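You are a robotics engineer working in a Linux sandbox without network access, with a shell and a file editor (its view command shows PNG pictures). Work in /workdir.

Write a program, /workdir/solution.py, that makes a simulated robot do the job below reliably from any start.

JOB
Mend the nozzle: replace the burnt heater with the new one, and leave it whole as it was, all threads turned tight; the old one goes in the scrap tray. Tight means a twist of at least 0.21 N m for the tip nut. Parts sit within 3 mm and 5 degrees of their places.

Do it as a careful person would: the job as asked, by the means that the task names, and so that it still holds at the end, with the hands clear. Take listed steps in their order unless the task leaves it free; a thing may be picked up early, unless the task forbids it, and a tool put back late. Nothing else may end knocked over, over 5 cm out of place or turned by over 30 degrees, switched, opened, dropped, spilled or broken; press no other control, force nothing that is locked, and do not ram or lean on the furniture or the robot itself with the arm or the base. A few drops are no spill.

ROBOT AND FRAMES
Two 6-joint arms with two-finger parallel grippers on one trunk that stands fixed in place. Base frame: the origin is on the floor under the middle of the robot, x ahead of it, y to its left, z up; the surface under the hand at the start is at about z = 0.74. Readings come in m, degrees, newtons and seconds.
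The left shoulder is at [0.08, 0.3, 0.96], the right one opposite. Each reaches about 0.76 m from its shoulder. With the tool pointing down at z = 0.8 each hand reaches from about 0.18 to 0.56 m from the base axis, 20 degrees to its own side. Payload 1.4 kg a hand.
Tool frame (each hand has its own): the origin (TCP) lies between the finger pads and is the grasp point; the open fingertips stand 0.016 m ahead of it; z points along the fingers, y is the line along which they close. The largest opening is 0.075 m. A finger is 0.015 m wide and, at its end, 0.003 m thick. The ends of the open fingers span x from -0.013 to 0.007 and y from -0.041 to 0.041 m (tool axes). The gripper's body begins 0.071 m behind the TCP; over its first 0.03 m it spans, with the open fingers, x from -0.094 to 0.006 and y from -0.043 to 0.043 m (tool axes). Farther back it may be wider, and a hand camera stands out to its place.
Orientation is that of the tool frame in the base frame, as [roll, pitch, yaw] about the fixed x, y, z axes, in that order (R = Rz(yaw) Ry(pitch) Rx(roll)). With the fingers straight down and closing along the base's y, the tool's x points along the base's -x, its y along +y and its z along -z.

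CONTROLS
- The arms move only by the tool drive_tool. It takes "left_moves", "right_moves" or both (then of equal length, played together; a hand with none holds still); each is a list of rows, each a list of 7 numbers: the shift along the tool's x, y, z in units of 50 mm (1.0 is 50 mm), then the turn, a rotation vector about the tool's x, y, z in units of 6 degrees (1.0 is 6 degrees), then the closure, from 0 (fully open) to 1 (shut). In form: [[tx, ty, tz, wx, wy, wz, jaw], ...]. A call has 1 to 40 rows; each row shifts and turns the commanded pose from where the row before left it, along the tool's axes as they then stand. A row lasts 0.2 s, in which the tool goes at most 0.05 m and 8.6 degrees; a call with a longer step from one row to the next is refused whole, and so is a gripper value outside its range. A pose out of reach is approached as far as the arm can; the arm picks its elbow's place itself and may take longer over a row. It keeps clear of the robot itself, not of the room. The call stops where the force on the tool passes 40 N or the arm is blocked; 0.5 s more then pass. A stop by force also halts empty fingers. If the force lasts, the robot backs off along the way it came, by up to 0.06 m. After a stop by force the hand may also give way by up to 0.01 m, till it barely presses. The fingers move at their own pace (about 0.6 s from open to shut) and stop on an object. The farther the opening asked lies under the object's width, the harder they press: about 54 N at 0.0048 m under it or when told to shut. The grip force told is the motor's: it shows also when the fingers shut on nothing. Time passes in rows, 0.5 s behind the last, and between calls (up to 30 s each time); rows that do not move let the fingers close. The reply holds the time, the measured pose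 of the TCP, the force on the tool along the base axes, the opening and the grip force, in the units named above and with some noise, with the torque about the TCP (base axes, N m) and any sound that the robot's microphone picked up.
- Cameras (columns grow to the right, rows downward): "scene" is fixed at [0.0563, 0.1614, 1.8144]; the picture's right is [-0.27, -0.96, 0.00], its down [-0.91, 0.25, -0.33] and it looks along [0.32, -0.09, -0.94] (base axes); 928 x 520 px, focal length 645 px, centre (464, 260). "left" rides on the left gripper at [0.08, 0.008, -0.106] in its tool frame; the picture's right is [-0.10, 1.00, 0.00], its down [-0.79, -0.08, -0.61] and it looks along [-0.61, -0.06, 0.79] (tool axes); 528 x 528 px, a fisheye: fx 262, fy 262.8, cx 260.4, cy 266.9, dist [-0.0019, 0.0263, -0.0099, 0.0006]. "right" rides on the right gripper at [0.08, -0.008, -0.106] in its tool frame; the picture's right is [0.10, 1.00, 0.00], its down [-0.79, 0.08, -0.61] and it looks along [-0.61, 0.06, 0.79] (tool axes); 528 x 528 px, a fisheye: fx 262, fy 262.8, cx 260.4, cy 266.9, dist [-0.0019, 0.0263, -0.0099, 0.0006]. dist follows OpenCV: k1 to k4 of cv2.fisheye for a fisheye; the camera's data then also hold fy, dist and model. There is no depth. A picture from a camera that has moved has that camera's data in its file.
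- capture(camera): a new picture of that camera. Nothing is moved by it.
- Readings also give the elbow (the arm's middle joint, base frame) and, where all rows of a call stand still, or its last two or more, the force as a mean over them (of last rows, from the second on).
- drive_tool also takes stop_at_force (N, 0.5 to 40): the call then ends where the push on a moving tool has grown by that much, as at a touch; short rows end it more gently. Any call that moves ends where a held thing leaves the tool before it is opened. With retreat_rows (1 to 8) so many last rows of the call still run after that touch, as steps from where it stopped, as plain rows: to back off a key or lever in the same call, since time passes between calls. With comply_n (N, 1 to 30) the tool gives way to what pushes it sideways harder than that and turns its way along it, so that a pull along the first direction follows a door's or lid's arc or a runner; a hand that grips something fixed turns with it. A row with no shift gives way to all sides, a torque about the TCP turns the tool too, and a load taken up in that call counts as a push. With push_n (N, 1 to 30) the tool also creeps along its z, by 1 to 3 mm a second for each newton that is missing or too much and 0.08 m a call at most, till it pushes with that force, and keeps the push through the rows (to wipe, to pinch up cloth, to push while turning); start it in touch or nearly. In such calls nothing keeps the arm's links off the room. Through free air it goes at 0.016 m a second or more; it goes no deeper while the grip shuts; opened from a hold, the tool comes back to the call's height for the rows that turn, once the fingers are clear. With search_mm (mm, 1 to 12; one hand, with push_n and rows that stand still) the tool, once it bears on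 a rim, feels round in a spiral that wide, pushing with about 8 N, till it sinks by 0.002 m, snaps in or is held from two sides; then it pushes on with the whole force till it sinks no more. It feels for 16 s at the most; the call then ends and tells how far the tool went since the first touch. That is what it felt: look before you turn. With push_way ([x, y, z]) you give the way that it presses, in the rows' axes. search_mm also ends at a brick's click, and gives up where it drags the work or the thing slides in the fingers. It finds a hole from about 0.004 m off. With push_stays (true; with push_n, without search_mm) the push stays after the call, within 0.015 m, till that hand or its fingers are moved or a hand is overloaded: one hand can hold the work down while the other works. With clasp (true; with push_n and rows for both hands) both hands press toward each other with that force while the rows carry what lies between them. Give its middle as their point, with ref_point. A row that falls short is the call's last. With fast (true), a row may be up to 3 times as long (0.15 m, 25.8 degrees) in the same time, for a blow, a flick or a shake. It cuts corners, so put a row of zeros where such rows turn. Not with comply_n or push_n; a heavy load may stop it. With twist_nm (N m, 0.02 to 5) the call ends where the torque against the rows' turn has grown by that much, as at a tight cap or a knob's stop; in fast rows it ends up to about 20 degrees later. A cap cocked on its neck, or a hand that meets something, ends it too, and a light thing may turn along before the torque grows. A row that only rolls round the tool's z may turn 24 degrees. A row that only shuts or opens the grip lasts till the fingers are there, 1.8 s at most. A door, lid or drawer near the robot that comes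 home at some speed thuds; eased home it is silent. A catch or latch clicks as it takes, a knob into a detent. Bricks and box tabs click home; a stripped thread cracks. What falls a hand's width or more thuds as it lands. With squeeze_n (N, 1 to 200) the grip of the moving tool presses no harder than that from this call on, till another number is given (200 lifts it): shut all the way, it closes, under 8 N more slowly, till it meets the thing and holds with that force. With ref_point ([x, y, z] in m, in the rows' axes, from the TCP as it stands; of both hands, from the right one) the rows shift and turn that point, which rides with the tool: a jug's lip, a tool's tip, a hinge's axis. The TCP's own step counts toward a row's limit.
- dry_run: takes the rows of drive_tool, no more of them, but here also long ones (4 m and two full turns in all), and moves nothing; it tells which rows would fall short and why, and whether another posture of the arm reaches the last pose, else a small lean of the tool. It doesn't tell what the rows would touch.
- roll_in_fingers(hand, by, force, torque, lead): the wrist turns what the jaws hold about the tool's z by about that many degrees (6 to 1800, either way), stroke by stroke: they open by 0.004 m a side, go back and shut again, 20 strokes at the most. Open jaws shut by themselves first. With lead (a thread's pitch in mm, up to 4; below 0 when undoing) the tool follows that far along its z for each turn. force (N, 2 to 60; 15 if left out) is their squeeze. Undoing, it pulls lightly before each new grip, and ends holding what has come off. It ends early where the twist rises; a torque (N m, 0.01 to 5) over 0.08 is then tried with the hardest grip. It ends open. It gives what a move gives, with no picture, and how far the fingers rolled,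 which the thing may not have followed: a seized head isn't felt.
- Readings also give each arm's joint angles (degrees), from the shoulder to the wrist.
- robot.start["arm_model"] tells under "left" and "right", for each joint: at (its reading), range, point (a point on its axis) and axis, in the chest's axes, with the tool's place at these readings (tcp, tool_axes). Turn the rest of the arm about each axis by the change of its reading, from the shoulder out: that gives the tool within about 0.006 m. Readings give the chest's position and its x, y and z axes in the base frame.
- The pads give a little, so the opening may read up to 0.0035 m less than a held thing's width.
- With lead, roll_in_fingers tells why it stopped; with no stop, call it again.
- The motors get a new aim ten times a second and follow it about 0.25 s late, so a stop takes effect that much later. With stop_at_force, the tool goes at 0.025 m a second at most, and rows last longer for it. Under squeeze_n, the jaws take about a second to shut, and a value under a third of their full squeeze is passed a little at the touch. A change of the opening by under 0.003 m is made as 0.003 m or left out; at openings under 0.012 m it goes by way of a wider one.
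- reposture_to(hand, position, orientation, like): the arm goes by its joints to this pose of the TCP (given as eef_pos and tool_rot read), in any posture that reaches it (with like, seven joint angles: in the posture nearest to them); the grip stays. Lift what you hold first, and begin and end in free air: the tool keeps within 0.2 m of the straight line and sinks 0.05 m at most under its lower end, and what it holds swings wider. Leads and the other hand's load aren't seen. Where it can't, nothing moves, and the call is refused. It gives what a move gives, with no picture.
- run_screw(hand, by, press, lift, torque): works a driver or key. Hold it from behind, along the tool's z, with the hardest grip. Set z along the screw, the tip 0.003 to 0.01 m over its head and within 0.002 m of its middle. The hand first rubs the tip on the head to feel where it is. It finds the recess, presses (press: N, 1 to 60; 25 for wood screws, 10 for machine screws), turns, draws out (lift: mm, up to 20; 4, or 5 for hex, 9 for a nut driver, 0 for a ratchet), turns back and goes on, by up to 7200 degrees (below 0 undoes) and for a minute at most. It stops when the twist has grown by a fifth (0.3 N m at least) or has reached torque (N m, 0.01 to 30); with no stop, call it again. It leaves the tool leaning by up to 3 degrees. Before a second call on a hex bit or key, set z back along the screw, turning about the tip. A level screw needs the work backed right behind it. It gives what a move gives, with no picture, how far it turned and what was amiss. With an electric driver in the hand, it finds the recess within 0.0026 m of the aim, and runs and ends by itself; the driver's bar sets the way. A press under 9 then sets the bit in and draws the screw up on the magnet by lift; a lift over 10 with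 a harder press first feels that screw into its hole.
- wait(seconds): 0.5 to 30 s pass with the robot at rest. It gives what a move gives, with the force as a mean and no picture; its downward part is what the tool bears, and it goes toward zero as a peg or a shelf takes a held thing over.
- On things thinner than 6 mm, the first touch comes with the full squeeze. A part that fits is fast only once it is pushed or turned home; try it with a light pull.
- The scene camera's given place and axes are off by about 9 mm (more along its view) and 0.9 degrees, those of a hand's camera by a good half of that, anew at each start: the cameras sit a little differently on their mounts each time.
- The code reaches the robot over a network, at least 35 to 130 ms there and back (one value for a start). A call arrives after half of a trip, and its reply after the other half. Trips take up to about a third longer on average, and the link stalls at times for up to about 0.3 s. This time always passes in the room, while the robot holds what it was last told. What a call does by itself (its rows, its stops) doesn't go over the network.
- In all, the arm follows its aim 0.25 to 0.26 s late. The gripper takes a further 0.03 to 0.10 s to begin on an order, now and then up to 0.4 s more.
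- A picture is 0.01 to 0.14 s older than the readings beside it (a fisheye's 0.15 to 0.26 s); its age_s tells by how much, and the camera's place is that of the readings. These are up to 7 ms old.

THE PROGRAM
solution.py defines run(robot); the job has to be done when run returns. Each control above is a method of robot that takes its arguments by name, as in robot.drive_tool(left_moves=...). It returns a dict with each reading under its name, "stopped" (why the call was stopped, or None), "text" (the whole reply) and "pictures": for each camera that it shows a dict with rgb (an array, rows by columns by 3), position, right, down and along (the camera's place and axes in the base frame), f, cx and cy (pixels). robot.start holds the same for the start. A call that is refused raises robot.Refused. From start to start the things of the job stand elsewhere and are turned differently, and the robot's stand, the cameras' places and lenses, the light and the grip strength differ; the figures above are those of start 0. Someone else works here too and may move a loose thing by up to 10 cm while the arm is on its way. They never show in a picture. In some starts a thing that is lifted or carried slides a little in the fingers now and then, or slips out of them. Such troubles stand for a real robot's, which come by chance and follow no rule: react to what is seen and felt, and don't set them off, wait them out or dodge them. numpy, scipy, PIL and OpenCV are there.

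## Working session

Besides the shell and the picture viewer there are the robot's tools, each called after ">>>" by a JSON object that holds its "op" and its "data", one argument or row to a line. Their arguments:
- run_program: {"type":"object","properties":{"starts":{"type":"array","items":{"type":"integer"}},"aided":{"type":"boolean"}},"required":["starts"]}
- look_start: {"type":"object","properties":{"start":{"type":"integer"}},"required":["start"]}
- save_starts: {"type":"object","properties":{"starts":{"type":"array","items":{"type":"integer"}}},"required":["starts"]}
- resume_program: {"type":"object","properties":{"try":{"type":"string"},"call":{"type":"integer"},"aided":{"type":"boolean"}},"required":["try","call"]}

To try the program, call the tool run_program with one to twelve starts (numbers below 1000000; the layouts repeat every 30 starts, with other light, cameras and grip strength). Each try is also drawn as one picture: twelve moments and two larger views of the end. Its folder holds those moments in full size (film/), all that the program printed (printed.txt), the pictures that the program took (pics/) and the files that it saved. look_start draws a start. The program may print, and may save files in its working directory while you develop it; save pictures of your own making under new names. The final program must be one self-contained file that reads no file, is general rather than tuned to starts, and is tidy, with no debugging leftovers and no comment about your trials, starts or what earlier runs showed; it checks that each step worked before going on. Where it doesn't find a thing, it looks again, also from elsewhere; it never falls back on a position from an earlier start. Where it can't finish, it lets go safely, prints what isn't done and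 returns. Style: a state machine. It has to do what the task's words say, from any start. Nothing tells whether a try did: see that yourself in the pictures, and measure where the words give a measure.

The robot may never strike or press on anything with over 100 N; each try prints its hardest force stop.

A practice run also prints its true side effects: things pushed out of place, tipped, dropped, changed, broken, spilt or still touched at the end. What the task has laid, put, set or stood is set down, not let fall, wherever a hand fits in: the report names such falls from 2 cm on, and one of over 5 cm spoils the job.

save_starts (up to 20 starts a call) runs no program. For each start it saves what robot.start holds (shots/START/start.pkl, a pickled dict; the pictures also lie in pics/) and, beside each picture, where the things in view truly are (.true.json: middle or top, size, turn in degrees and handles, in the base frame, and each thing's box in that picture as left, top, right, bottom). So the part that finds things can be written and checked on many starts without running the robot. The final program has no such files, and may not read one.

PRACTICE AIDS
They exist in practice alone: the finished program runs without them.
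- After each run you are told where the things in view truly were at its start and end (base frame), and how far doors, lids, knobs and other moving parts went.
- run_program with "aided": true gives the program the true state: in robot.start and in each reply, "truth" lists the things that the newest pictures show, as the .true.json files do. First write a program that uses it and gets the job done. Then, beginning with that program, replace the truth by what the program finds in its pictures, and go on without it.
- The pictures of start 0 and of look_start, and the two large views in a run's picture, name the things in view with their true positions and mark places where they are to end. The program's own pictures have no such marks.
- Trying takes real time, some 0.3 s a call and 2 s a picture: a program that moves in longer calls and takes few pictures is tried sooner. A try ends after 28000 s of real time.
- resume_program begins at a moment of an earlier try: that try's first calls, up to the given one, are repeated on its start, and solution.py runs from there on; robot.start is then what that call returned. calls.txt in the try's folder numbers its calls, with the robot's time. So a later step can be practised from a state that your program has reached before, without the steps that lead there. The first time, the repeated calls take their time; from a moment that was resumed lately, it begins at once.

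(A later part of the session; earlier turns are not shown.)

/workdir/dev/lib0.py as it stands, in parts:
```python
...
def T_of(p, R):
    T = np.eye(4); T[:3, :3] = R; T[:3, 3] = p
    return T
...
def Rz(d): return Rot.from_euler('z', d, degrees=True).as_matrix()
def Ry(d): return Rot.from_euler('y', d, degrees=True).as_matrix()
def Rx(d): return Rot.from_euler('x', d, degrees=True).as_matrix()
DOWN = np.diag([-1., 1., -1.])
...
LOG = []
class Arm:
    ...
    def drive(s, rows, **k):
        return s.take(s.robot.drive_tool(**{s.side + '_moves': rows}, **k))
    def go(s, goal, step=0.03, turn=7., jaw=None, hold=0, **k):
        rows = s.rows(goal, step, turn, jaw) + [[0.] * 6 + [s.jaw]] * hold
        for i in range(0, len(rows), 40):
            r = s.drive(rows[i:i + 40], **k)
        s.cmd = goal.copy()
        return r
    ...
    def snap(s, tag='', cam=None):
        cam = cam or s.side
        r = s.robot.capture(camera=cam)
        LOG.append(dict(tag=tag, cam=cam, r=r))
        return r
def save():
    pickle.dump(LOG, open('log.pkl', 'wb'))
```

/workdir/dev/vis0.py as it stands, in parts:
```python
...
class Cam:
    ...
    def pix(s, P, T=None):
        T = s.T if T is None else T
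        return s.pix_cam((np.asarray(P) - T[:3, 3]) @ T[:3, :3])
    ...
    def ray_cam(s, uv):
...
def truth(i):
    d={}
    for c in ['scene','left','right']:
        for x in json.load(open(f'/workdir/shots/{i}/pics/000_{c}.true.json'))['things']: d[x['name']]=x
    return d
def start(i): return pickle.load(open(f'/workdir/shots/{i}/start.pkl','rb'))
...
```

View /workdir/pics/a.png

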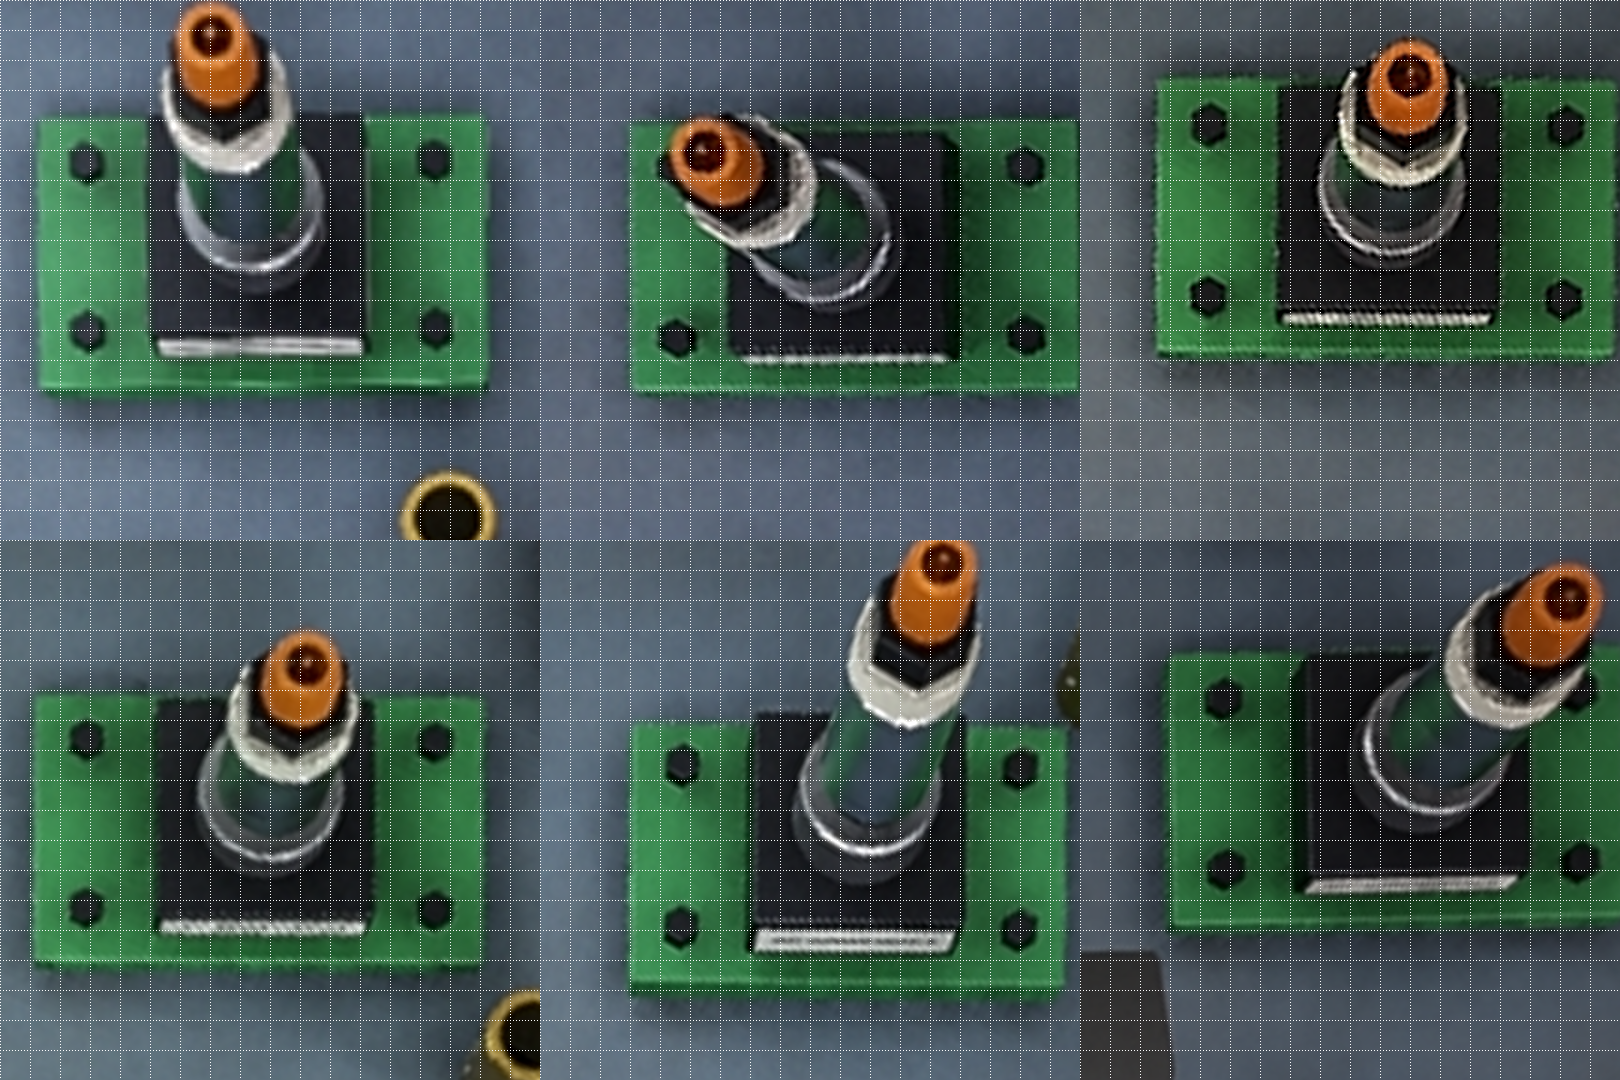

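```bash
cd /workdir/dev && cat > fit0.py <<'E'
from vis0 import *
from scipy.optimize import least_squares
np.set_printoptions(precision=4, suppress=True, linewidth=200)
def ring(r, z, n=36, c=(0, 0), ph=0.):
    a = np.radians(ph) + np.arange(n) * 2 * np.pi / n
    return np.stack([c[0] + r * np.cos(a), c[1] + r * np.sin(a), np.full(n, z)], 1)
def box(hx, hy, z0, z1, cx=0., cy=0.):
    return np.array([[cx + sx * hx, cy + sy * hy, z] for z in (z0, z1) for sx, sy in ((1, 1), (-1, 1), (-1, -1), (1, -1))])
GREEN = np.array([-0.3, 1., -0.7]); DARK = np.array([-0.3, -0.6, -0.1]); ORANGE = np.array([1., -0.3, -0.7]); LIGHT = -DARK
D0 = dict(px=45., py=75., pz=10., kx=35., kz=30., bx=28., by=58., br=6., bz=15., cr=11., cr2=9., cz=143., rr=18.5, bph=0.)
def model(d):
    m = {k: v / 1000 for k, v in d.items()}
    S = [('plate', box(m['px'], m['py'], 0, m['pz']), GREEN)]
    for sx in (1, -1):
        for sy in (1, -1):
            c = (sx * m['bx'], sy * m['by'])
            S.append(('bolt', np.vstack([ring(m['br'], m['pz'], 6, c, d['bph']), ring(m['br'], m['bz'], 6, c, d['bph'])]), DARK))
    S.append(('block', box(m['kx'], m['kx'], m['pz'], m['kz']), DARK))
    S.append(('collar', np.vstack([ring(.024, .03), ring(.024, .05)]), None))
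    S.append(('tube', np.vstack([ring(.0185, .058), ring(.0185, .108)]), None))
    S.append(('ring', np.vstack([ring(m['rr'], .108), ring(m['rr'], .118)]), LIGHT))
    S.append(('nut', np.vstack([ring(.017, .118, 6), ring(.017, .131, 6)]), None))
    S.append(('cap', np.vstack([ring(m['cr'], .132), ring(m['cr'], m['cz']), ring(m['cr2'], .149)]), ORANGE))
    return S
def outline(V, eye):
    d = V - eye; a = d.mean(0); a /= np.linalg.norm(a)
    u = np.cross(a, [0.3, 0.9, 0.1]); u /= np.linalg.norm(u); B = np.array([u, np.cross(a, u), a]).T
    q = d @ B
    idx = cv2.convexHull((q[:, :2] / q[:, 2:] * 1000).astype(np.float32), returnPoints=False)[:, 0]
    return idx
def samples(cam, T, S, gap=2.5):
    eye = T[:3, 3]; out = []
    hulls = [outline(V, eye) for _, V, _ in S]
    planes = []
    for (_, V, _), h in zip(S, hulls):
        d = V[h] - eye; n = np.cross(d, np.roll(d, -1, 0)); n /= np.linalg.norm(n, axis=1)[:, None] + 1e-15
        n *= np.sign(n @ (V.mean(0) - eye))[:, None]
        planes.append(n)
    for k, ((name, V, w), h) in enumerate(zip(S, hulls)):
        if w is None: continue
        i0, i1 = h, np.roll(h, -1)
        L = np.linalg.norm(cam.pix(V[i0], T) - cam.pix(V[i1], T), axis=1)
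        cum = np.concatenate([[0], np.cumsum(L)]); s = np.arange(gap / 2, cum[-1], gap)
        e = np.searchsorted(cum, s) - 1; t = (s - cum[e]) / L[e]
        A, B = V[i0[e]], V[i1[e]]
        P = A + t[:, None] * (B - A)
        uv = cam.pix(P, T); tg = cam.pix(P + 1e-3 * (B - A), T) - uv; tg /= np.linalg.norm(tg, axis=1)[:, None]
        n = np.stack([tg[:, 1], -tg[:, 0]], 1)
        n *= -np.sign(((cam.pix(P + 1e-4 * planes[k][e], T) - uv) * n).sum(1))[:, None]
        d = P - eye; d /= np.linalg.norm(d, axis=1)[:, None]
        ok = (uv > 4).all(1) & (uv < np.array(cam.rgb.shape[1::-1]) - 5).all(1) & (np.linalg.norm(uv - 264, axis=1) < 272)
        for j in range(k + 1, len(S)):
            ok &= (d @ planes[j].T).min(1) < -2.5 / cam.f[0]
        out.append((k, i0[e][ok], i1[e][ok], t[ok], uv[ok], n[ok]))
    return out
def search(img, uv, n, w, R):
    s = np.arange(-R - 1.5, R + 1.51, 0.5)
    tg = np.stack([-n[:, 1], n[:, 0]], 1); prof = 0
    for o in (-0.8, 0, 0.8):
        p = (uv[:, None] + s[None, :, None] * n[:, None] + o * tg[:, None]).astype(np.float32)
        prof = prof + cv2.remap(img, p[..., 0], p[..., 1], cv2.INTER_LINEAR) @ w / 3
    g = prof[:, :-4] - prof[:, 4:]; s = s[2:-2]
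    k = np.argmax(g[:, 1:-1], 1) + 1; r = np.arange(len(k))
    a, b, c = g[r, k - 1], g[r, k], g[r, k + 1]
    ok = (b >= a) & (b >= c) & (b > 6)
    off = s[k] + 0.25 * (a - c) / np.minimum(a - 2 * b + c, -1e-6)
    return off, ok, b
def nudge(T, x):
    U = T.copy(); U[:3, :3] = Rot.from_rotvec(x[:3]).as_matrix() @ T[:3, :3]; U[:3, 3] += x[3:6]
    return U
def match(cam, T, S, R):
    img = cam.rgb.astype(np.float32); M = []
    for k, i0, i1, t, uv, n in samples(cam, T, S):
        if len(t) == 0: continue
        off, ok, b = search(img, uv, n, S[k][2], R)
        M.append((k, i0[ok], i1[ok], t[ok], (uv + off[:, None] * n)[ok], n[ok]))
    return M
def resid(cam, T, S, M):
    P = np.vstack([S[k][1][i0] * (1 - t[:, None]) + S[k][1][i1] * t[:, None] for k, i0, i1, t, uv, n in M])
    return ((cam.pix(P, T) - np.vstack([m[4] for m in M])) * np.vstack([m[5] for m in M])).sum(1)
def fit(cam, T, S, Rs=(12, 8, 5, 3, 2, 2)):
    for R in Rs:
        M = match(cam, T, S, R)
        r = least_squares(lambda x: np.r_[resid(cam, nudge(T, x), S, M), x[:3] * 20, x[3:] * 100], np.zeros(6), loss='cauchy', f_scale=max(0.35, R / 6), x_scale=[1, 1, 1, .2, .2, .2], max_nfev=10)
        T = nudge(T, r.x)
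    return T, M, resid(cam, T, S, M)
def centre_on_cap(cam, T):
    f = cam.rgb.astype(np.float32)
    m = ((f[..., 0] > 1.45 * f[..., 1]) & (f[..., 1] > 1.6 * f[..., 2]) & (f[..., 0] > 70)).astype(np.uint8)
    n, lab, st, ce = cv2.connectedComponentsWithStats(m)
    p = cam.pix(np.array([0, 0, .142]), T)
    j = 1 + np.argmax(st[1:, 4] * (np.linalg.norm(ce[1:] - p, axis=1) < 60))
    a = T[:3, :3] @ cam.ray_cam(ce[j]); b = T[:3, :3] @ cam.ray_cam(p)
    return nudge(T, np.r_[np.cross(a, b), 0, 0, 0])
def draw(cam, T, S, M=None, box=None, z=4):
    im = cv2.resize(cam.rgb, None, fx=z, fy=z, interpolation=cv2.INTER_CUBIC)
    for k, i0, i1, t, uv, n in samples(cam, T, [(a, b, GREEN) for a, b, c in S]):
        for p in uv: cv2.circle(im, tuple(np.round((p + .5) * z - .5).astype(int)), 1, (255, 255, 0), -1)
    if box: im = im[box[1] * z:box[3] * z, box[0] * z:box[2] * z]
    return im
E
cat > ba0.py <<'E'
from fit0 import *
log = pickle.load(open('/workdir/runs/003_start0/log.pkl', 'rb'))
O = np.array([0.48, 0.1, 0.74])
cams = [Cam(e['r']['pictures']['left']) for e in log[1:]]
d = dict(D0); S = model(d); Ts = []
for c in cams:
    c.T[:3, 3] -= O
    T, M, r = fit(c, centre_on_cap(c, c.T), S); Ts.append(T)
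    print(len(r), np.median(abs(r)).round(3), ((T[:3, 3] - c.T[:3, 3]) * 1000).round(1), np.degrees(Rot.from_matrix(T[:3, :3] @ c.T[:3, :3].T).as_rotvec()).round(2))
keys = [k for k in d if k not in ('py', 'bph')]
for it in range(4):
    Ms = [match(c, T, S, 2) for c, T in zip(cams, Ts)]
    def f(x):
        dd = dict(d); dd.update({k: d[k] + v for k, v in zip(keys, x)}); S = model(dd); y = x[len(keys):].reshape(-1, 6)
        return np.concatenate([resid(c, nudge(T, v * 1e-3), S, M) for c, T, M, v in zip(cams, Ts, Ms, y)])
    r = least_squares(f, np.zeros(len(keys) + 6 * len(cams)), loss='cauchy', f_scale=.35, max_nfev=8)
    d.update({k: d[k] + v for k, v in zip(keys, r.x)}); S = model(d)
    Ts = [nudge(T, v * 1e-3) for T, v in zip(Ts, r.x[len(keys):].reshape(-1, 6))]
    print({k: round(float(v), 2) for k, v in d.items()}, np.median(abs(r.fun)))
for c, T in zip(cams, Ts):
    print(((T[:3, 3] - c.T[:3, 3]) * 1000).round(1), np.degrees(Rot.from_matrix(T[:3, :3] @ c.T[:3, :3].T).as_rotvec()).round(2))
cv2.imwrite('/workdir/pics/a.png', np.hstack([draw(cams[i], Ts[i], S, box=(160, 0, 370, 250)) for i in (3, 5)])[..., ::-1])
E
time python3 ba0.py
```

```text
270 0.255 [-0.3 -1.7 -3.9] [-0.94 -1.58 -2.48]
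338 0.277 [ 0.8 -2.5 -2.3] [-0.55 -1.63 -2.86]
353 0.26 [ 1.4 -1.7 -2.7] [-0.52 -1.55 -2.66]
406 0.417 [ 1.5 -1.6 -0. ] [ 0.16 -1.65 -2.66]
329 0.345 [ 2.1 -0.5  3. ] [ 0.81 -1.77 -2.72]
385 0.39 [-2.3 -0.1 -1.6] [-0.9  -1.28 -2.89]
345 0.282 [-6.2  1.7 -3.4] [-1.24 -2.38 -2.69]
386 0.326 [ 1.  -1.4 -5.4] [-0.87 -1.37 -2.46]
381 0.304 [-0.4 -5.6 -4.5] [-0.46 -1.79 -2.38]
358 0.273 [-4.3 -7.  -3.5] [-0.81 -1.56 -2.3 ]
{'px': 44.9, 'py': 75.0, 'pz': 9.6, 'kx': 35.66, 'kz': 30.21, 'bx': 28.03, 'by': 58.23, 'br': 6.31, 'bz': 15.71, 'cr': 10.96, 'cr2': 9.71, 'cz': 142.84, 'rr': 18.79, 'bph': 0.0} 0.1623879492325549
{'px': 44.77, 'py': 75.0, 'pz': 9.88, 'kx': 35.75, 'kz': 30.22, 'bx': 28.03, 'by': 58.18, 'br': 6.31, 'bz': 16.04, 'cr': 11.02, 'cr2': 9.66, 'cz': 142.1, 'rr': 18.81, 'bph': 0.0} 0.14597501481669423
{'px': 44.77, 'py': 75.0, 'pz': 9.88, 'kx': 35.75, 'kz': 30.19, 'bx': 28.03, 'by': 58.18, 'br': 6.32, 'bz': 16.03, 'cr': 11.02, 'cr2': 9.66, 'cz': 142.0, 'rr': 18.81, 'bph': 0.0} 0.1458759450991889
{'px': 44.77, 'py': 75.0, 'pz': 9.87, 'kx': 35.75, 'kz': 30.18, 'bx': 28.02, 'by': 58.17, 'br': 6.32, 'bz': 16.03, 'cr': 11.02, 'cr2': 9.65, 'cz': 142.03, 'rr': 18.81, 'bph': 0.0} 0.145818003793407
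[-1.1 -1.6 -4. ] [-0.94 -1.73 -2.44]
[-0.2 -2.6 -2.3] [-0.52 -1.84 -2.74]
[ 0.5 -1.6 -2.6] [-0.5  -1.78 -2.62]
[ 0.5 -1.7 -0.2] [ 0.15 -1.92 -2.5 ]
[ 0.1 -0.7  3. ] [ 0.79 -2.07 -2.24]
[-2.7 -0.1 -1.8] [-0.88 -1.41 -2.89]
[-7.   1.5 -2.7] [-1.2  -2.53 -2.82]
[ 0.3 -1.3 -5.3] [-0.84 -1.56 -2.41]
[-0.5 -5.5 -4.3] [-0.43 -1.79 -2.32]
[-4.  -6.9 -3.2] [-0.8  -1.51 -2.41]
real	0m5.020s
user	0m7.153s
sys	0m0.202s
```

View /workdir/pics/a.png

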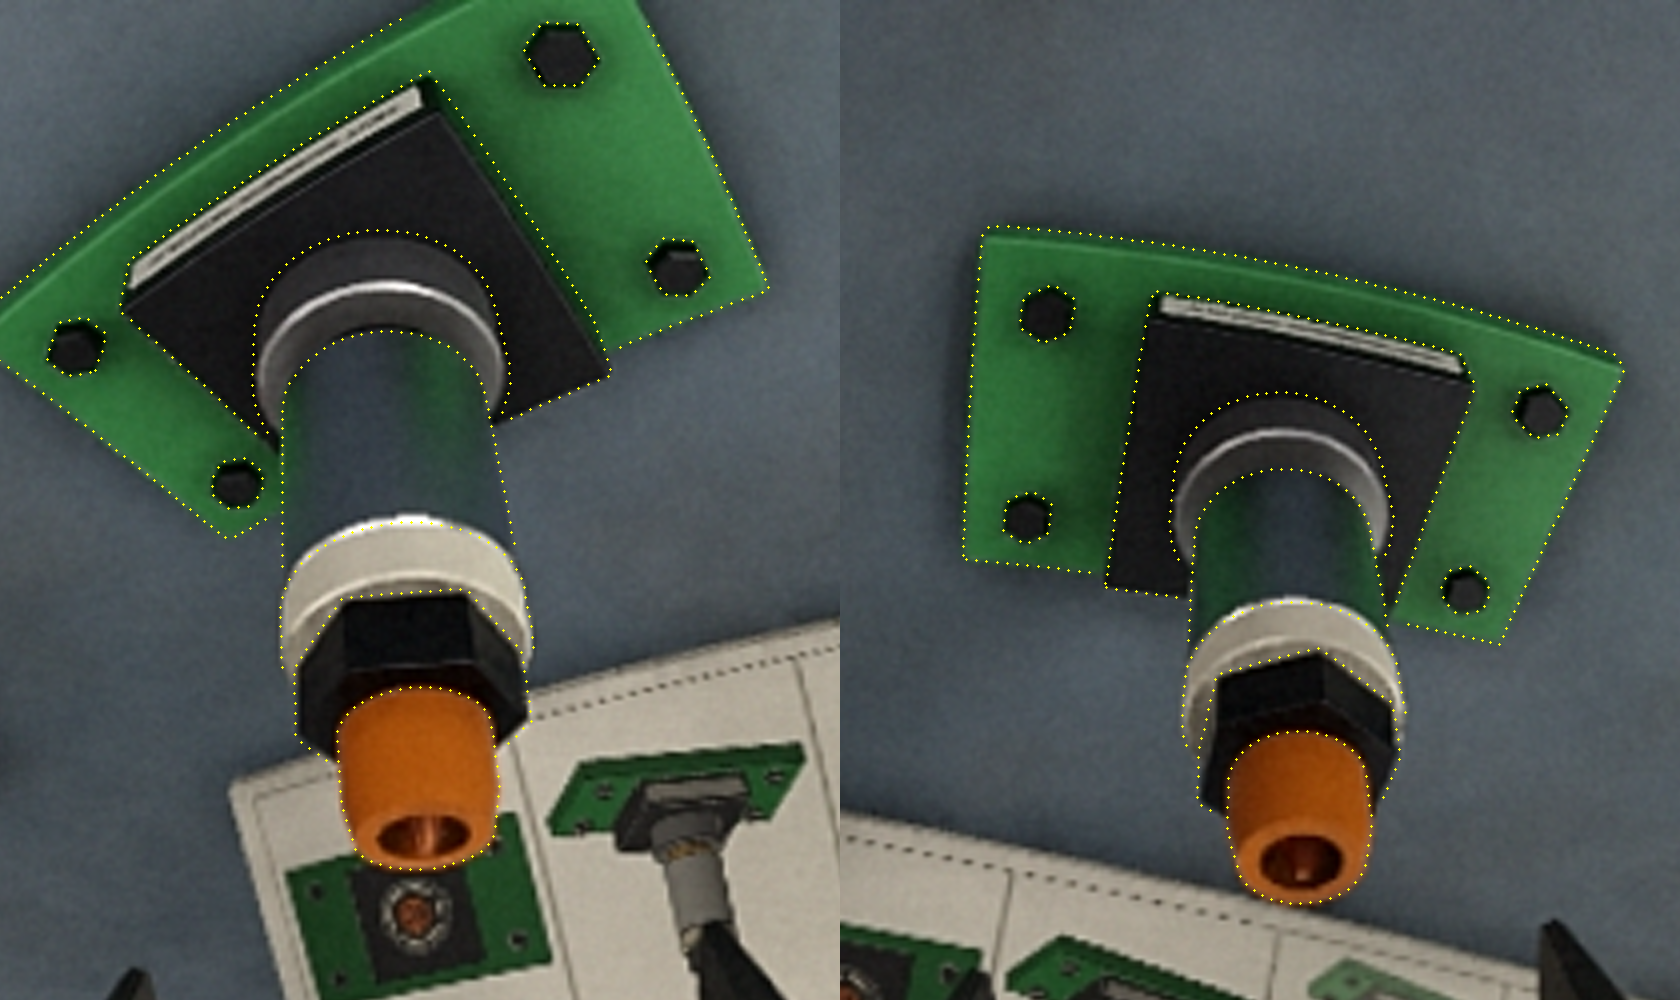

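```bash
cd /workdir/dev && cat > kin0.py <<'E'
import numpy as np
from scipy.spatial.transform import Rotation as Rot
JI = [0, 1, 3, 4, 5, 6]
class Kin:
    def __init__(s, start, side):
        m = start['arm_model'][side]
        s.q0 = np.array(m['at'])[JI]; s.lim = np.array(m['range'])[JI]
        s.pt = np.array(m['point'])[JI] + [0, 0, 0.96]
        s.ax = np.array(m['axis'])[JI]; s.ax /= np.linalg.norm(s.ax, axis=1)[:, None]
        s.T0 = np.eye(4); s.T0[:3, :3] = Rot.from_matrix(np.array(m['tool_axes']).T).as_matrix(); s.T0[:3, 3] = np.array(m['tcp']) + [0, 0, 0.96]
    def fk(s, q, full=False):
        Rs = Rot.from_rotvec(s.ax * np.radians(q - s.q0)[:, None]).as_matrix()
        R = np.eye(3); t = np.zeros(3); A = []; P = []
        for i in range(6):
            A.append(R @ s.ax[i]); P.append(R @ s.pt[i] + t)
            t = t + R @ (s.pt[i] - Rs[i] @ s.pt[i]); R = R @ Rs[i]
        T = np.eye(4); T[:3, :3] = R @ s.T0[:3, :3]; T[:3, 3] = R @ s.T0[:3, 3] + t
        return (T, np.array(A), np.array(P)) if full else T
    def ik(s, G, q=None):
        q = s.q0.copy() if q is None else np.array(q, float)
        for it in range(60):
            T, A, P = s.fk(q, True)
            e = np.r_[G[:3, 3] - T[:3, 3], Rot.from_matrix(G[:3, :3] @ T[:3, :3].T).as_rotvec()]
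            if np.abs(e).max() < 1e-6: break
            J = np.vstack([np.cross(A, T[:3, 3] - P).T, A.T])
            d = np.degrees(np.linalg.solve(J.T @ J + 1e-6 * np.eye(6), J.T @ e))
            q = q + d * min(1, 20 / np.abs(d).max())
            q[2] = max(q[2], 15)
        ok = np.abs(e).max() < 1e-4 and (q > s.lim[:, 0] + 3).all() and (q < s.lim[:, 1] - 3).all()
        return q, ok
E
cat > e2.py <<'E'
def run(robot):
    tr = {t['name']: t for t in robot.start['truth']} if isinstance(robot.start['truth'], list) else None
    N = np.array(tr['tip cap']['centre'])
    LOG.append(dict(tag='start', cam=None, r=robot.start))
    rng = np.random.default_rng(1)
    for side, n in (('left', 36), ('right', 12)):
        A = Arm(robot, side); K = Kin(robot.start, side); home = A.cmd.copy()
        sg = 1 if side == 'left' else -1
        g = home.copy(); g[2, 3] = 0.96; A.go(g)
        for jaw in (0, 0.3, 0.5, 0.7, 1.0, 0):
            A.drive([[0]*6+[jaw]]*2); A.snap('jaw'); LOG[-1].update(state=A.r, cmd=A.cmd.copy())
        k = 0
        while k < n:
            p = np.array([N[0] + rng.uniform(-0.14, 0.02), N[1] + rng.uniform(-0.1, 0.1) - (0.1 if sg < 0 else 0), rng.uniform(0.935, 0.98)])
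            rad = np.degrees(np.arctan2(p[1] - 0.3 * sg, p[0] - 0.06))
            R = Rz(rad) @ Ry(-rng.uniform(-5, 40)) @ Rx(rng.uniform(-12, 12)) @ Rz(rng.uniform(-90, 90)) @ DOWN
            G = T_of(p, R); q, ok = K.ik(G)
            if not ok or q[2] < 30: continue
            c = p + R @ [0.08, 0, -0.106]; v = np.array([N[0], N[1], 0.76]) - c
            if v @ (R @ [-0.61, 0, 0.79]) / np.linalg.norm(v) < 0.8 or (R.T @ v)[0] / (R.T @ v)[2] > -0.15 or (R.T @ v)[0] / (R.T @ v)[2] < -0.7 or c[2] < 0.97: continue
            A.go(G, hold=1, turn=8); k += 1
            A.snap('pose'); LOG[-1].update(state=A.r, cmd=A.cmd.copy())
        A.go(g); A.go(home)
    save()
E
cat lib0.py kin0.py e2.py > ../solution.py
```

```text
(no output)
```

>>> {"op": "run_program", "data": {
  "starts": [0,1,20,25],
  "aided": true
}}

```text
start 0: the program ran to its end; ended at 150 s after 126 calls; force stops 0; side effects: none; picture: runs/004_start0/film.png
truly, at the start (base frame, m): new heater middle [0.28, -0.023, 0.768], turned -23.0 degrees; shield tube middle [0.48, 0.1, 0.823], turned -90.0 degrees; insulating ring middle [0.48, 0.1, 0.853], turned -90.0 degrees; tip nut middle [0.48, 0.1, 0.865], turned -90.0 degrees; tip cap middle [0.48, 0.1, 0.881], turned -90.0 degrees; burnt heater middle [0.48, 0.1, 0.817], turned -90.0 degrees; scrap top [0.5, -0.18, 0.744], turned -90.0 degrees; scrap tray middle [0.5, -0.18, 0.754], turned -90.0 degrees; core middle [0.249, 0.08, 0.764], turned -78.0 degrees; leaflet middle [0.758, 0.129, 0.873], turned -99.0 degrees
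truly, at the end (base frame, m): new heater middle [0.28, -0.023, 0.768], turned -23.0 degrees; shield tube middle [0.48, 0.1, 0.823], turned -90.0 degrees; insulating ring middle [0.48, 0.1, 0.853], turned -90.0 degrees; tip nut middle [0.48, 0.1, 0.865], turned -90.0 degrees; tip cap middle [0.48, 0.1, 0.881], turned -90.0 degrees; burnt heater middle [0.48, 0.1, 0.817], turned -90.0 degrees; scrap top [0.5, -0.18, 0.744], turned -90.0 degrees; scrap tray middle [0.5, -0.18, 0.754], turned -90.0 degrees; core middle [0.249, 0.08, 0.764], turned -78.0 degrees; leaflet middle [0.758, 0.129, 0.873], turned -99.0 degrees

start 1: the program ran to its end; ended at 142 s after 126 calls; force stops 0; side effects: none; picture: runs/004_start1/film.png
truly, at the start (base frame, m): new heater middle [0.588, 0.097, 0.768], turned -61.0 degrees; shield tube middle [0.48, 0.05, 0.823], turned -90.0 degrees; insulating ring middle [0.48, 0.05, 0.853], turned -90.0 degrees; tip nut middle [0.48, 0.05, 0.865], turned -90.0 degrees; tip cap middle [0.48, 0.05, 0.881], turned -90.0 degrees; burnt heater middle [0.48, 0.05, 0.817], turned -90.0 degrees; scrap top [0.479, -0.153, 0.744], turned 106.0 degrees; scrap tray middle [0.479, -0.153, 0.754], turned 106.0 degrees; core middle [0.249, 0.03, 0.764], turned -78.0 degrees; leaflet middle [0.79, 0.117, 0.873], turned -71.0 degrees
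truly, at the end (base frame, m): new heater middle [0.588, 0.097, 0.768], turned -61.0 degrees; shield tube middle [0.48, 0.05, 0.823], turned -90.0 degrees; insulating ring middle [0.48, 0.05, 0.853], turned -90.0 degrees; tip nut middle [0.48, 0.05, 0.865], turned -90.0 degrees; tip cap middle [0.48, 0.05, 0.881], turned -90.0 degrees; burnt heater middle [0.48, 0.05, 0.817], turned -90.0 degrees; scrap top [0.479, -0.153, 0.744], turned 106.0 degrees; scrap tray middle [0.479, -0.153, 0.754], turned 106.0 degrees; core middle [0.249, 0.03, 0.764], turned -78.0 degrees; leaflet middle [0.79, 0.117, 0.873], turned -71.0 degrees

start 20: the program ran to its end; ended at 141 s after 126 calls; force stops 0; side effects: none; picture: runs/004_start20/film.png
truly, at the start (base frame, m): new heater middle [0.576, 0.125, 0.768], turned 112.0 degrees; shield tube middle [0.48, 0.05, 0.823], turned -90.0 degrees; insulating ring middle [0.48, 0.05, 0.853], turned -90.0 degrees; tip nut middle [0.48, 0.05, 0.865], turned -90.0 degrees; tip cap middle [0.48, 0.05, 0.881], turned -90.0 degrees; burnt heater middle [0.48, 0.05, 0.817], turned -90.0 degrees; scrap top [0.458, -0.128, 0.744], turned -6.0 degrees; scrap tray middle [0.458, -0.128, 0.754], turned -6.0 degrees; core middle [0.249, 0.03, 0.764], turned -78.0 degrees; leaflet middle [0.777, 0.132, 0.873], turned -102.0 degrees
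truly, at the end (base frame, m): new heater middle [0.576, 0.125, 0.768], turned 112.0 degrees; shield tube middle [0.48, 0.05, 0.823], turned -90.0 degrees; insulating ring middle [0.48, 0.05, 0.853], turned -90.0 degrees; tip nut middle [0.48, 0.05, 0.865], turned -90.0 degrees; tip cap middle [0.48, 0.05, 0.881], turned -90.0 degrees; burnt heater middle [0.48, 0.05, 0.817], turned -90.0 degrees; scrap top [0.458, -0.128, 0.744], turned -6.0 degrees; scrap tray middle [0.458, -0.128, 0.754], turned -6.0 degrees; core middle [0.249, 0.03, 0.764], turned -78.0 degrees; leaflet middle [0.777, 0.132, 0.873], turned -102.0 degrees

start 25: the program ran to its end; ended at 125 s after 126 calls; force stops 0; side effects: none; picture: runs/004_start25/film.png
truly, at the start (base frame, m): new heater middle [0.608, 0.128, 0.768], turned 6.0 degrees; shield tube middle [0.48, 0.2, 0.823], turned -90.0 degrees; insulating ring middle [0.48, 0.2, 0.853], turned -90.0 degrees; tip nut middle [0.48, 0.2, 0.865], turned -90.0 degrees; tip cap middle [0.48, 0.2, 0.881], turned -90.0 degrees; burnt heater middle [0.48, 0.2, 0.817], turned -90.0 degrees; scrap top [0.546, 0.021, 0.744], turned 96.0 degrees; core middle [0.249, 0.18, 0.764], turned -78.0 degrees; scrap tray middle [0.546, 0.021, 0.754], turned 96.0 degrees; leaflet middle [0.795, 0.15, 0.873], turned -97.0 degrees
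truly, at the end (base frame, m): new heater middle [0.608, 0.128, 0.768], turned 6.0 degrees; shield tube middle [0.48, 0.2, 0.823], turned -90.0 degrees; insulating ring middle [0.48, 0.2, 0.853], turned -90.0 degrees; tip nut middle [0.48, 0.2, 0.865], turned -90.0 degrees; tip cap middle [0.48, 0.2, 0.881], turned -90.0 degrees; burnt heater middle [0.48, 0.2, 0.817], turned -90.0 degrees; scrap top [0.546, 0.021, 0.744], turned 96.0 degrees; core middle [0.249, 0.18, 0.764], turned -78.0 degrees; scrap tray middle [0.546, 0.021, 0.754], turned 96.0 degrees; leaflet middle [0.795, 0.15, 0.873], turned -97.0 degrees
```

```bash
cd /workdir/dev && cat > ba1.py <<'E'
from fit0 import *
from kin0 import *
import sys
d = dict(px=44.8, py=75., pz=9.9, kx=35.7, kz=30.2, bx=28., by=58.15, br=6.3, bz=16., cr=11., cr2=9.65, cz=142., rr=18.8, bph=0.)
S = model(d)
out = {}
for st in (0, 1, 20, 25):
    log = pickle.load(open(f'/workdir/runs/004_start{st}/log.pkl', 'rb'))
    O = np.array(truth(st)['tip cap']['centre']); O[2] = 0.74
    for side in ('left', 'right'):
        K = Kin(log[0]['r'], side); rows = []
        for e in log:
            if e['tag'] != 'pose' or e['cam'] != side: continue
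            c = Cam(e['r']['pictures'][side]); c.T[:3, 3] -= O
            try:
                T, M, r = fit(c, centre_on_cap(c, c.T), S)
            except Exception as ex:
                print('fail', ex); continue
            T[:3, 3] += O; c.T[:3, 3] += O
            s = e['state']; q = np.array(s[side + '_joint angles'])[JI]
            Tm = np.eye(4); Tm[:3, :3] = Rot.from_euler('xyz', s[side + '_tool_rot'], degrees=True).as_matrix(); Tm[:3, 3] = s[side + '_eef_pos']
            rows.append(dict(T=T, Tc=c.T, Tm=Tm, q=q, cmd=e['cmd'], n=len(r), med=np.median(abs(r)), F=s[side + '_wrist_force']))
        out[st, side] = (log[0]['r']['arm_model'], rows)
        print(st, side, [(r['n'], round(r['med'], 2)) for r in rows if r['med'] > 0.22], len(rows))
pickle.dump(out, open('ba1.pkl', 'wb'))
E
time python3 ba1.py; cat > ba2.py <<'E'
from fit0 import *
from kin0 import *
out = pickle.load(open('ba1.pkl', 'rb'))
def diff(A, B): return np.r_[(A[:3, 3] - B[:3, 3]) * 1000, np.degrees(Rot.from_matrix(A[:3, :3] @ B[:3, :3].T).as_rotvec())]
for (st, side), (am, rows) in out.items():
    K = Kin({'arm_model': am}, side)
    print(st, side, 'fk vs reading', np.std([diff(K.fk(r['q']), r['Tm']) for r in rows], 0), np.mean([diff(K.fk(r['q']), r['Tm']) for r in rows], 0))
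    X = [np.linalg.inv(r['Tm']) @ r['Tc'] for r in rows]
    print('   mount', np.mean([x[:3, 3] for x in X], 0), np.std([x[:3, 3] for x in X], 0), np.mean([x[:3,:3].T for x in X],0).ravel())
am, rows = out[0, 'left']; K = Kin({'arm_model': am}, 'left'); qp = rows[0]['q']
for r in rows[:16]:
    qc = K.ik(r['cmd'], r['q'])[0]; qm = K.ik(r['Tm'], r['q'])[0]
    print((qm - qp).round(0), (qc - qm).round(2)); qp = qm
E
python3 ba2.py
```

```text
0 left [] 36
0 right [(278, np.float64(0.23)), (230, np.float64(0.22)), (271, np.float64(0.3))] 12
1 left [(253, np.float64(0.27)), (230, np.float64(0.24)), (289, np.float64(0.25)), (252, np.float64(0.27)), (252, np.float64(0.23)), (267, np.float64(0.26)), (294, np.float64(0.24)), (251, np.float64(0.27)), (271, np.float64(0.22)), (260, np.float64(0.24)), (250, np.float64(0.26)), (275, np.float64(0.26))] 36
1 right [(177, np.float64(0.25)), (198, np.float64(0.28)), (212, np.float64(0.28)), (268, np.float64(0.25)), (271, np.float64(0.25)), (281, np.float64(0.25)), (48, np.float64(0.57)), (245, np.float64(0.23))] 12
20 left [(280, np.float64(0.28)), (260, np.float64(0.25)), (232, np.float64(0.22)), (258, np.float64(0.3)), (251, np.float64(0.25)), (281, np.float64(0.26))] 36
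20 right [(225, np.float64(0.26)), (157, np.float64(0.28))] 12
25 left [(382, np.float64(0.25)), (66, np.float64(0.29)), (258, np.float64(0.24)), (271, np.float64(0.26)), (70, np.float64(0.39)), (330, np.float64(0.22)), (267, np.float64(0.24)), (244, np.float64(0.25)), (292, np.float64(0.24)), (257, np.float64(0.24)), (272, np.float64(0.27)), (330, np.float64(0.27)), (326, np.float64(0.27)), (310, np.float64(0.23)), (258, np.float64(0.25)), (31, np.float64(0.53)), (239, np.float64(0.24)), (25, np.float64(0.46))] 36
25 right [(23, np.float64(0.4)), (33, np.float64(0.56)), (26, np.float64(0.39)), (33, np.float64(0.51)), (36, np.float64(0.5)), (50, np.float64(0.3)), (136, np.float64(0.28)), (58, np.float64(0.58)), (55, np.float64(0.47)), (60, np.float64(0.84)), (55, np.float64(0.57)), (34, np.float64(0.4))] 12
0 left fk vs reading [0.1878 0.1976 0.3097 0.0491 0.0542 0.0479] [ 0.0607  0.0061  0.0261  0.0013 -0.0069  0.0127]
   mount [ 0.0789  0.008  -0.1065] [0.0003 0.0006 0.0003] [-0.0965  0.9953 -0.0006 -0.7864 -0.0766 -0.6129 -0.6101 -0.0587  0.7901]
0 right fk vs reading [0.1817 0.2924 0.3433 0.0497 0.0706 0.0549] [-0.0255  0.0417  0.0733  0.0121 -0.0065  0.0158]
   mount [ 0.0792 -0.008  -0.1057] [0.0004 0.0003 0.0002] [ 0.099   0.9951  0.0007 -0.7863  0.0787 -0.6128 -0.6098  0.0602  0.7903]
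1 left fk vs reading [0.2052 0.1805 0.2276 0.0426 0.0463 0.0452] [ 0.0444 -0.0169  0.0035  0.0096 -0.0076 -0.0005]
   mount [ 0.0795  0.0072 -0.1066] [0.0007 0.0003 0.0003] [-0.0981  0.9952  0.0007 -0.7874 -0.0772 -0.6116 -0.6086 -0.0606  0.7911]
1 right fk vs reading [0.2414 0.2345 0.2282 0.0448 0.0452 0.0477] [-0.0006 -0.0274  0.1255 -0.0095  0.008  -0.0194]
   mount [ 0.0797 -0.0083 -0.106 ] [0.0005 0.0004 0.0002] [ 0.0961  0.9954  0.0002 -0.7876  0.0762 -0.6114 -0.6086  0.0586  0.7913]
20 left fk vs reading [0.2208 0.2427 0.2583 0.0509 0.0584 0.0507] [ 0.0104 -0.0252 -0.0408  0.0048 -0.0011  0.0206]
   mount [ 0.0799  0.0074 -0.107 ] [0.0005 0.0005 0.0002] [-0.097   0.9953 -0.0002 -0.7872 -0.0769 -0.6119 -0.609  -0.0592  0.7909]
20 right fk vs reading [0.342  0.2334 0.2879 0.0429 0.0606 0.0644] [-0.1218  0.0683 -0.0707 -0.0026  0.0153  0.0172]
   mount [ 0.0801 -0.0079 -0.1061] [0.0003 0.0007 0.0002] [ 0.0982  0.9952 -0.0006 -0.7871  0.0772 -0.612  -0.609   0.0606  0.7909]
25 left fk vs reading [0.2141 0.2002 0.2647 0.0372 0.0529 0.0506] [-0.0271  0.0939  0.028   0.0005 -0.004   0.0161]
   mount [ 0.0797  0.0073 -0.1069] [0.0005 0.0005 0.0002] [-0.0969  0.9953 -0.0007 -0.7869 -0.0771 -0.6122 -0.6094 -0.0588  0.7907]
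25 right fk vs reading [0.1796 0.2828 0.3403 0.0471 0.0526 0.0391] [ 0.0303 -0.0259 -0.0324 -0.0072 -0.009   0.0289]
   mount [ 0.0795 -0.0086 -0.1062] [0.0004 0.0003 0.0002] [ 0.0987  0.9951 -0.0009 -0.787   0.0775 -0.6121 -0.609   0.0611  0.7908]
[-0. -0.  0. -0. -0. -0.] [ 0.27 -0.89  0.52 -0.27 -0.09 -0.41]
[  5.  13. -23.  32.  -4.  -5.] [ 0.12  0.83 -0.86  0.55 -0.54 -0.46]
[ 11.   8. -14.  14.   7.  99.] [-0.04  0.55 -0.71  0.6   0.22  0.17]
[-20.  18. -25.   7.  -7.  -3.] [-0.28  0.28 -0.02  0.63 -0.69 -0.42]
[ 21. -22.  38. -38.   8.  -5.] [-0.01 -0.77  0.04 -0.09  0.44 -0.55]
[ -2.   5. -12.  38.   4. -12.] [-0.51  0.87 -1.16  0.86  0.32 -0.48]
[ -1.   8. -14. -12.  -4. -18.] [-0.17  0.95 -1.06 -0.11 -0.41 -0.12]
[-17. -34.  48. -24. -12.   2.] [-0.4  -1.08  1.51 -1.1  -0.42 -0.12]
[ 10.  43. -61.  40.  20. -89.] [ 0.24  0.76 -0.35  0.22  0.25 -0.54]
[ 10. -37.  55. -39.  -2.  35.] [ 0.41 -0.63  0.59 -0.54  0.8   0.7 ]
[ -6.  38. -59.  37.  -3. -40.] [-0.01  0.48 -0.2   0.12  0.   -0.03]
[ -6. -13.  22.  -9.  -2.  27.] [-0.12 -0.46 -0.39 -0.02 -0.55  0.51]
[16.  1.  1. -1. -4. 33.] [ 0.26  1.07 -1.04  0.25 -0.45  0.4 ]
[ -9. -22.  36. -32.   9. -67.] [ 0.06 -0.25 -0.08 -0.53 -0.31  0.02]
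[ -3.  -5.   9.  -8. -12. 134.] [ 0.11 -0.97  0.45 -0.24 -0.04  0.39]
[-10.  24. -41.  39.   4.  -4.] [-0.16  0.83 -1.23  0.96  0.22 -0.4 ]
real	0m13.740s
user	0m13.653s
sys	0m0.225s
```

```bash
cd /workdir/dev && cat > ba3.py <<'E'
from fit0 import *
from kin0 import *
out = pickle.load(open('ba1.pkl', 'rb'))
def diff(A, B): return np.r_[(A[:3, 3] - B[:3, 3]) * 1000, np.degrees(Rot.from_matrix(A[:3, :3] @ B[:3, :3].T).as_rotvec())]
def X(v):
    T = np.eye(4); T[:3, :3] = Rot.from_rotvec(v[3:], degrees=True).as_matrix(); T[:3, 3] = v[:3] / 1000
    return T
def grav(K, q):
    T, A, P = K.fk(q, True)
    pts = [(1, (P[1] + P[2]) / 2, 1.4), (2, (P[2] + P[3]) / 2, 1.0), (3, (P[3]+P[4])/2, .45), (4, P[5], .4), (5, T[:3, 3] + T[:3, :3] @ [-0.035, 0, -0.09], .7)]
    return np.array([sum(A[j] @ np.cross(p - P[j], [0, 0, -9.81 * m]) for i, p, m in pts if i >= j) for j in range(6)])
if __name__ == '__main__':
  for (st, side), (am, rows) in out.items():
    rows = [r for r in rows if r['n'] > 180]
    if len(rows) < 20: continue
    K = Kin({'arm_model': am}, side)
    s = start(st); Tm = np.eye(4); Tm[:3, :3] = Rot.from_euler('xyz', s[side + '_tool_rot'], degrees=True).as_matrix(); Tm[:3, 3] = s[side + '_eef_pos']
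    mount = np.linalg.inv(Tm) @ Cam(s['pictures'][side]).T
    for r in rows:
        r['q'] = K.ik(r['Tc'] @ np.linalg.inv(mount), r['q'])[0]; r['g'] = grav(K, r['q']); r['lag'] = K.ik(r['cmd'], r['q'])[0] - r['q']
    for name, use in (('off', 'o'), ('off+sag', 'os'), ('off+sag+sign', 'osb'), ('off+sag+lag', 'osl'), ('all', 'osbl')):
        def f(x):
            o, s, b, l, m = x.reshape(5, 6)
            s = s * ('s' in use); b = b * ('b' in use); l = l * ('l' in use)
            return np.concatenate([diff(r['T'], K.fk(r['q'] + o + s * r['g'] + b * np.tanh(r['g'] / .1) + l * r['lag']) @ X(m) @ mount) * [1, 1, 1, 4, 4, 4] for r in rows] + [x * .1])
        res = least_squares(f, np.zeros(30), loss='soft_l1')
        e = res.fun[:-30].reshape(-1, 6) / [1, 1, 1, 4, 4, 4]
        print(st, side, name, e.std(0).round(2))
        if use in ('osbl',): print(res.x.reshape(5, 6).round(2))
  print(np.array([r['g'] for r in rows[:5]]))
E
time python3 ba3.py
```

```text
0 left off [1.07 1.48 2.6  0.22 0.17 0.16]
0 left off+sag [1.09 1.57 1.08 0.22 0.15 0.16]
0 left off+sag+sign [1.09 1.6  1.05 0.22 0.14 0.15]
0 left off+sag+lag [1.07 1.64 1.06 0.22 0.13 0.1 ]
0 left all [1.09 1.65 1.04 0.21 0.13 0.1 ]
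[[ 0.77 -1.88  4.06 -2.85  0.14  0.1 ]
 [-0.    0.16 -1.02  1.73  0.68 -0.36]
 [ 0.   -1.87  4.05 -0.27  0.12  0.01]
 [-0.32 -0.02 -0.08 -0.08 -0.14 -0.13]
 [-2.84 -2.71  4.39  0.48  0.36  1.94]]
1 left off [1.32 2.27 2.04 0.22 0.16 0.17]
1 left off+sag [1.35 2.28 0.98 0.25 0.19 0.18]
1 left off+sag+sign [1.37 2.29 0.93 0.25 0.18 0.18]
1 left off+sag+lag [1.19 1.83 1.03 0.26 0.2  0.15]
1 left all [1.22 1.83 0.98 0.26 0.2  0.15]
[[ 0.19  1.43 -5.12  2.89  2.93  1.66]
 [ 0.   -0.02  1.42 -1.18 -0.46  0.11]
 [-0.    1.43 -5.12  0.31  0.16 -0.2 ]
 [-0.93  0.04  0.19  0.08 -0.12 -0.  ]
 [ 3.2  -2.36 -5.12 -0.53 -0.41  0.14]]
20 left off [1.31 2.97 3.06 0.38 0.4  0.18]
20 left off+sag [1.39 3.   1.77 0.44 0.47 0.18]
20 left off+sag+sign [1.41 3.01 1.71 0.44 0.46 0.18]
20 left off+sag+lag [1.32 2.62 1.84 0.42 0.46 0.17]
20 left all [1.35 2.63 1.79 0.42 0.46 0.17]
[[-1.12  2.35 -6.85  4.33  1.17 -0.17]
 [-0.   -0.08  1.83 -1.66 -0.2  -0.44]
 [ 0.    2.35 -6.85  0.56  0.12 -0.18]
 [-0.89  0.1   0.25  0.16 -0.05 -0.11]
 [-1.66  1.48 -0.83 -0.41 -0.03 -0.96]]
25 left off [0.71 1.   1.18 0.19 0.22 0.22]
25 left off+sag [0.65 1.02 0.67 0.17 0.12 0.21]
25 left off+sag+sign [0.64 1.03 0.69 0.16 0.13 0.21]
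25 left off+sag+lag [0.66 0.99 0.66 0.16 0.12 0.21]
25 left all [0.66 1.   0.68 0.15 0.12 0.21]
[[  0.5   -0.58   0.66  -0.69   1.53   1.66]
 [  0.     0.08  -0.16   0.85  -0.21  -0.5 ]
 [  0.    -0.58   0.66   0.02   0.21  -0.19]
 [ -0.     0.    -0.     0.     0.     0.  ]
 [-11.31  -1.86   7.04  -0.16  -0.07  -0.35]]
[]
real	0m40.677s
user	0m40.297s
sys	0m0.074s
```

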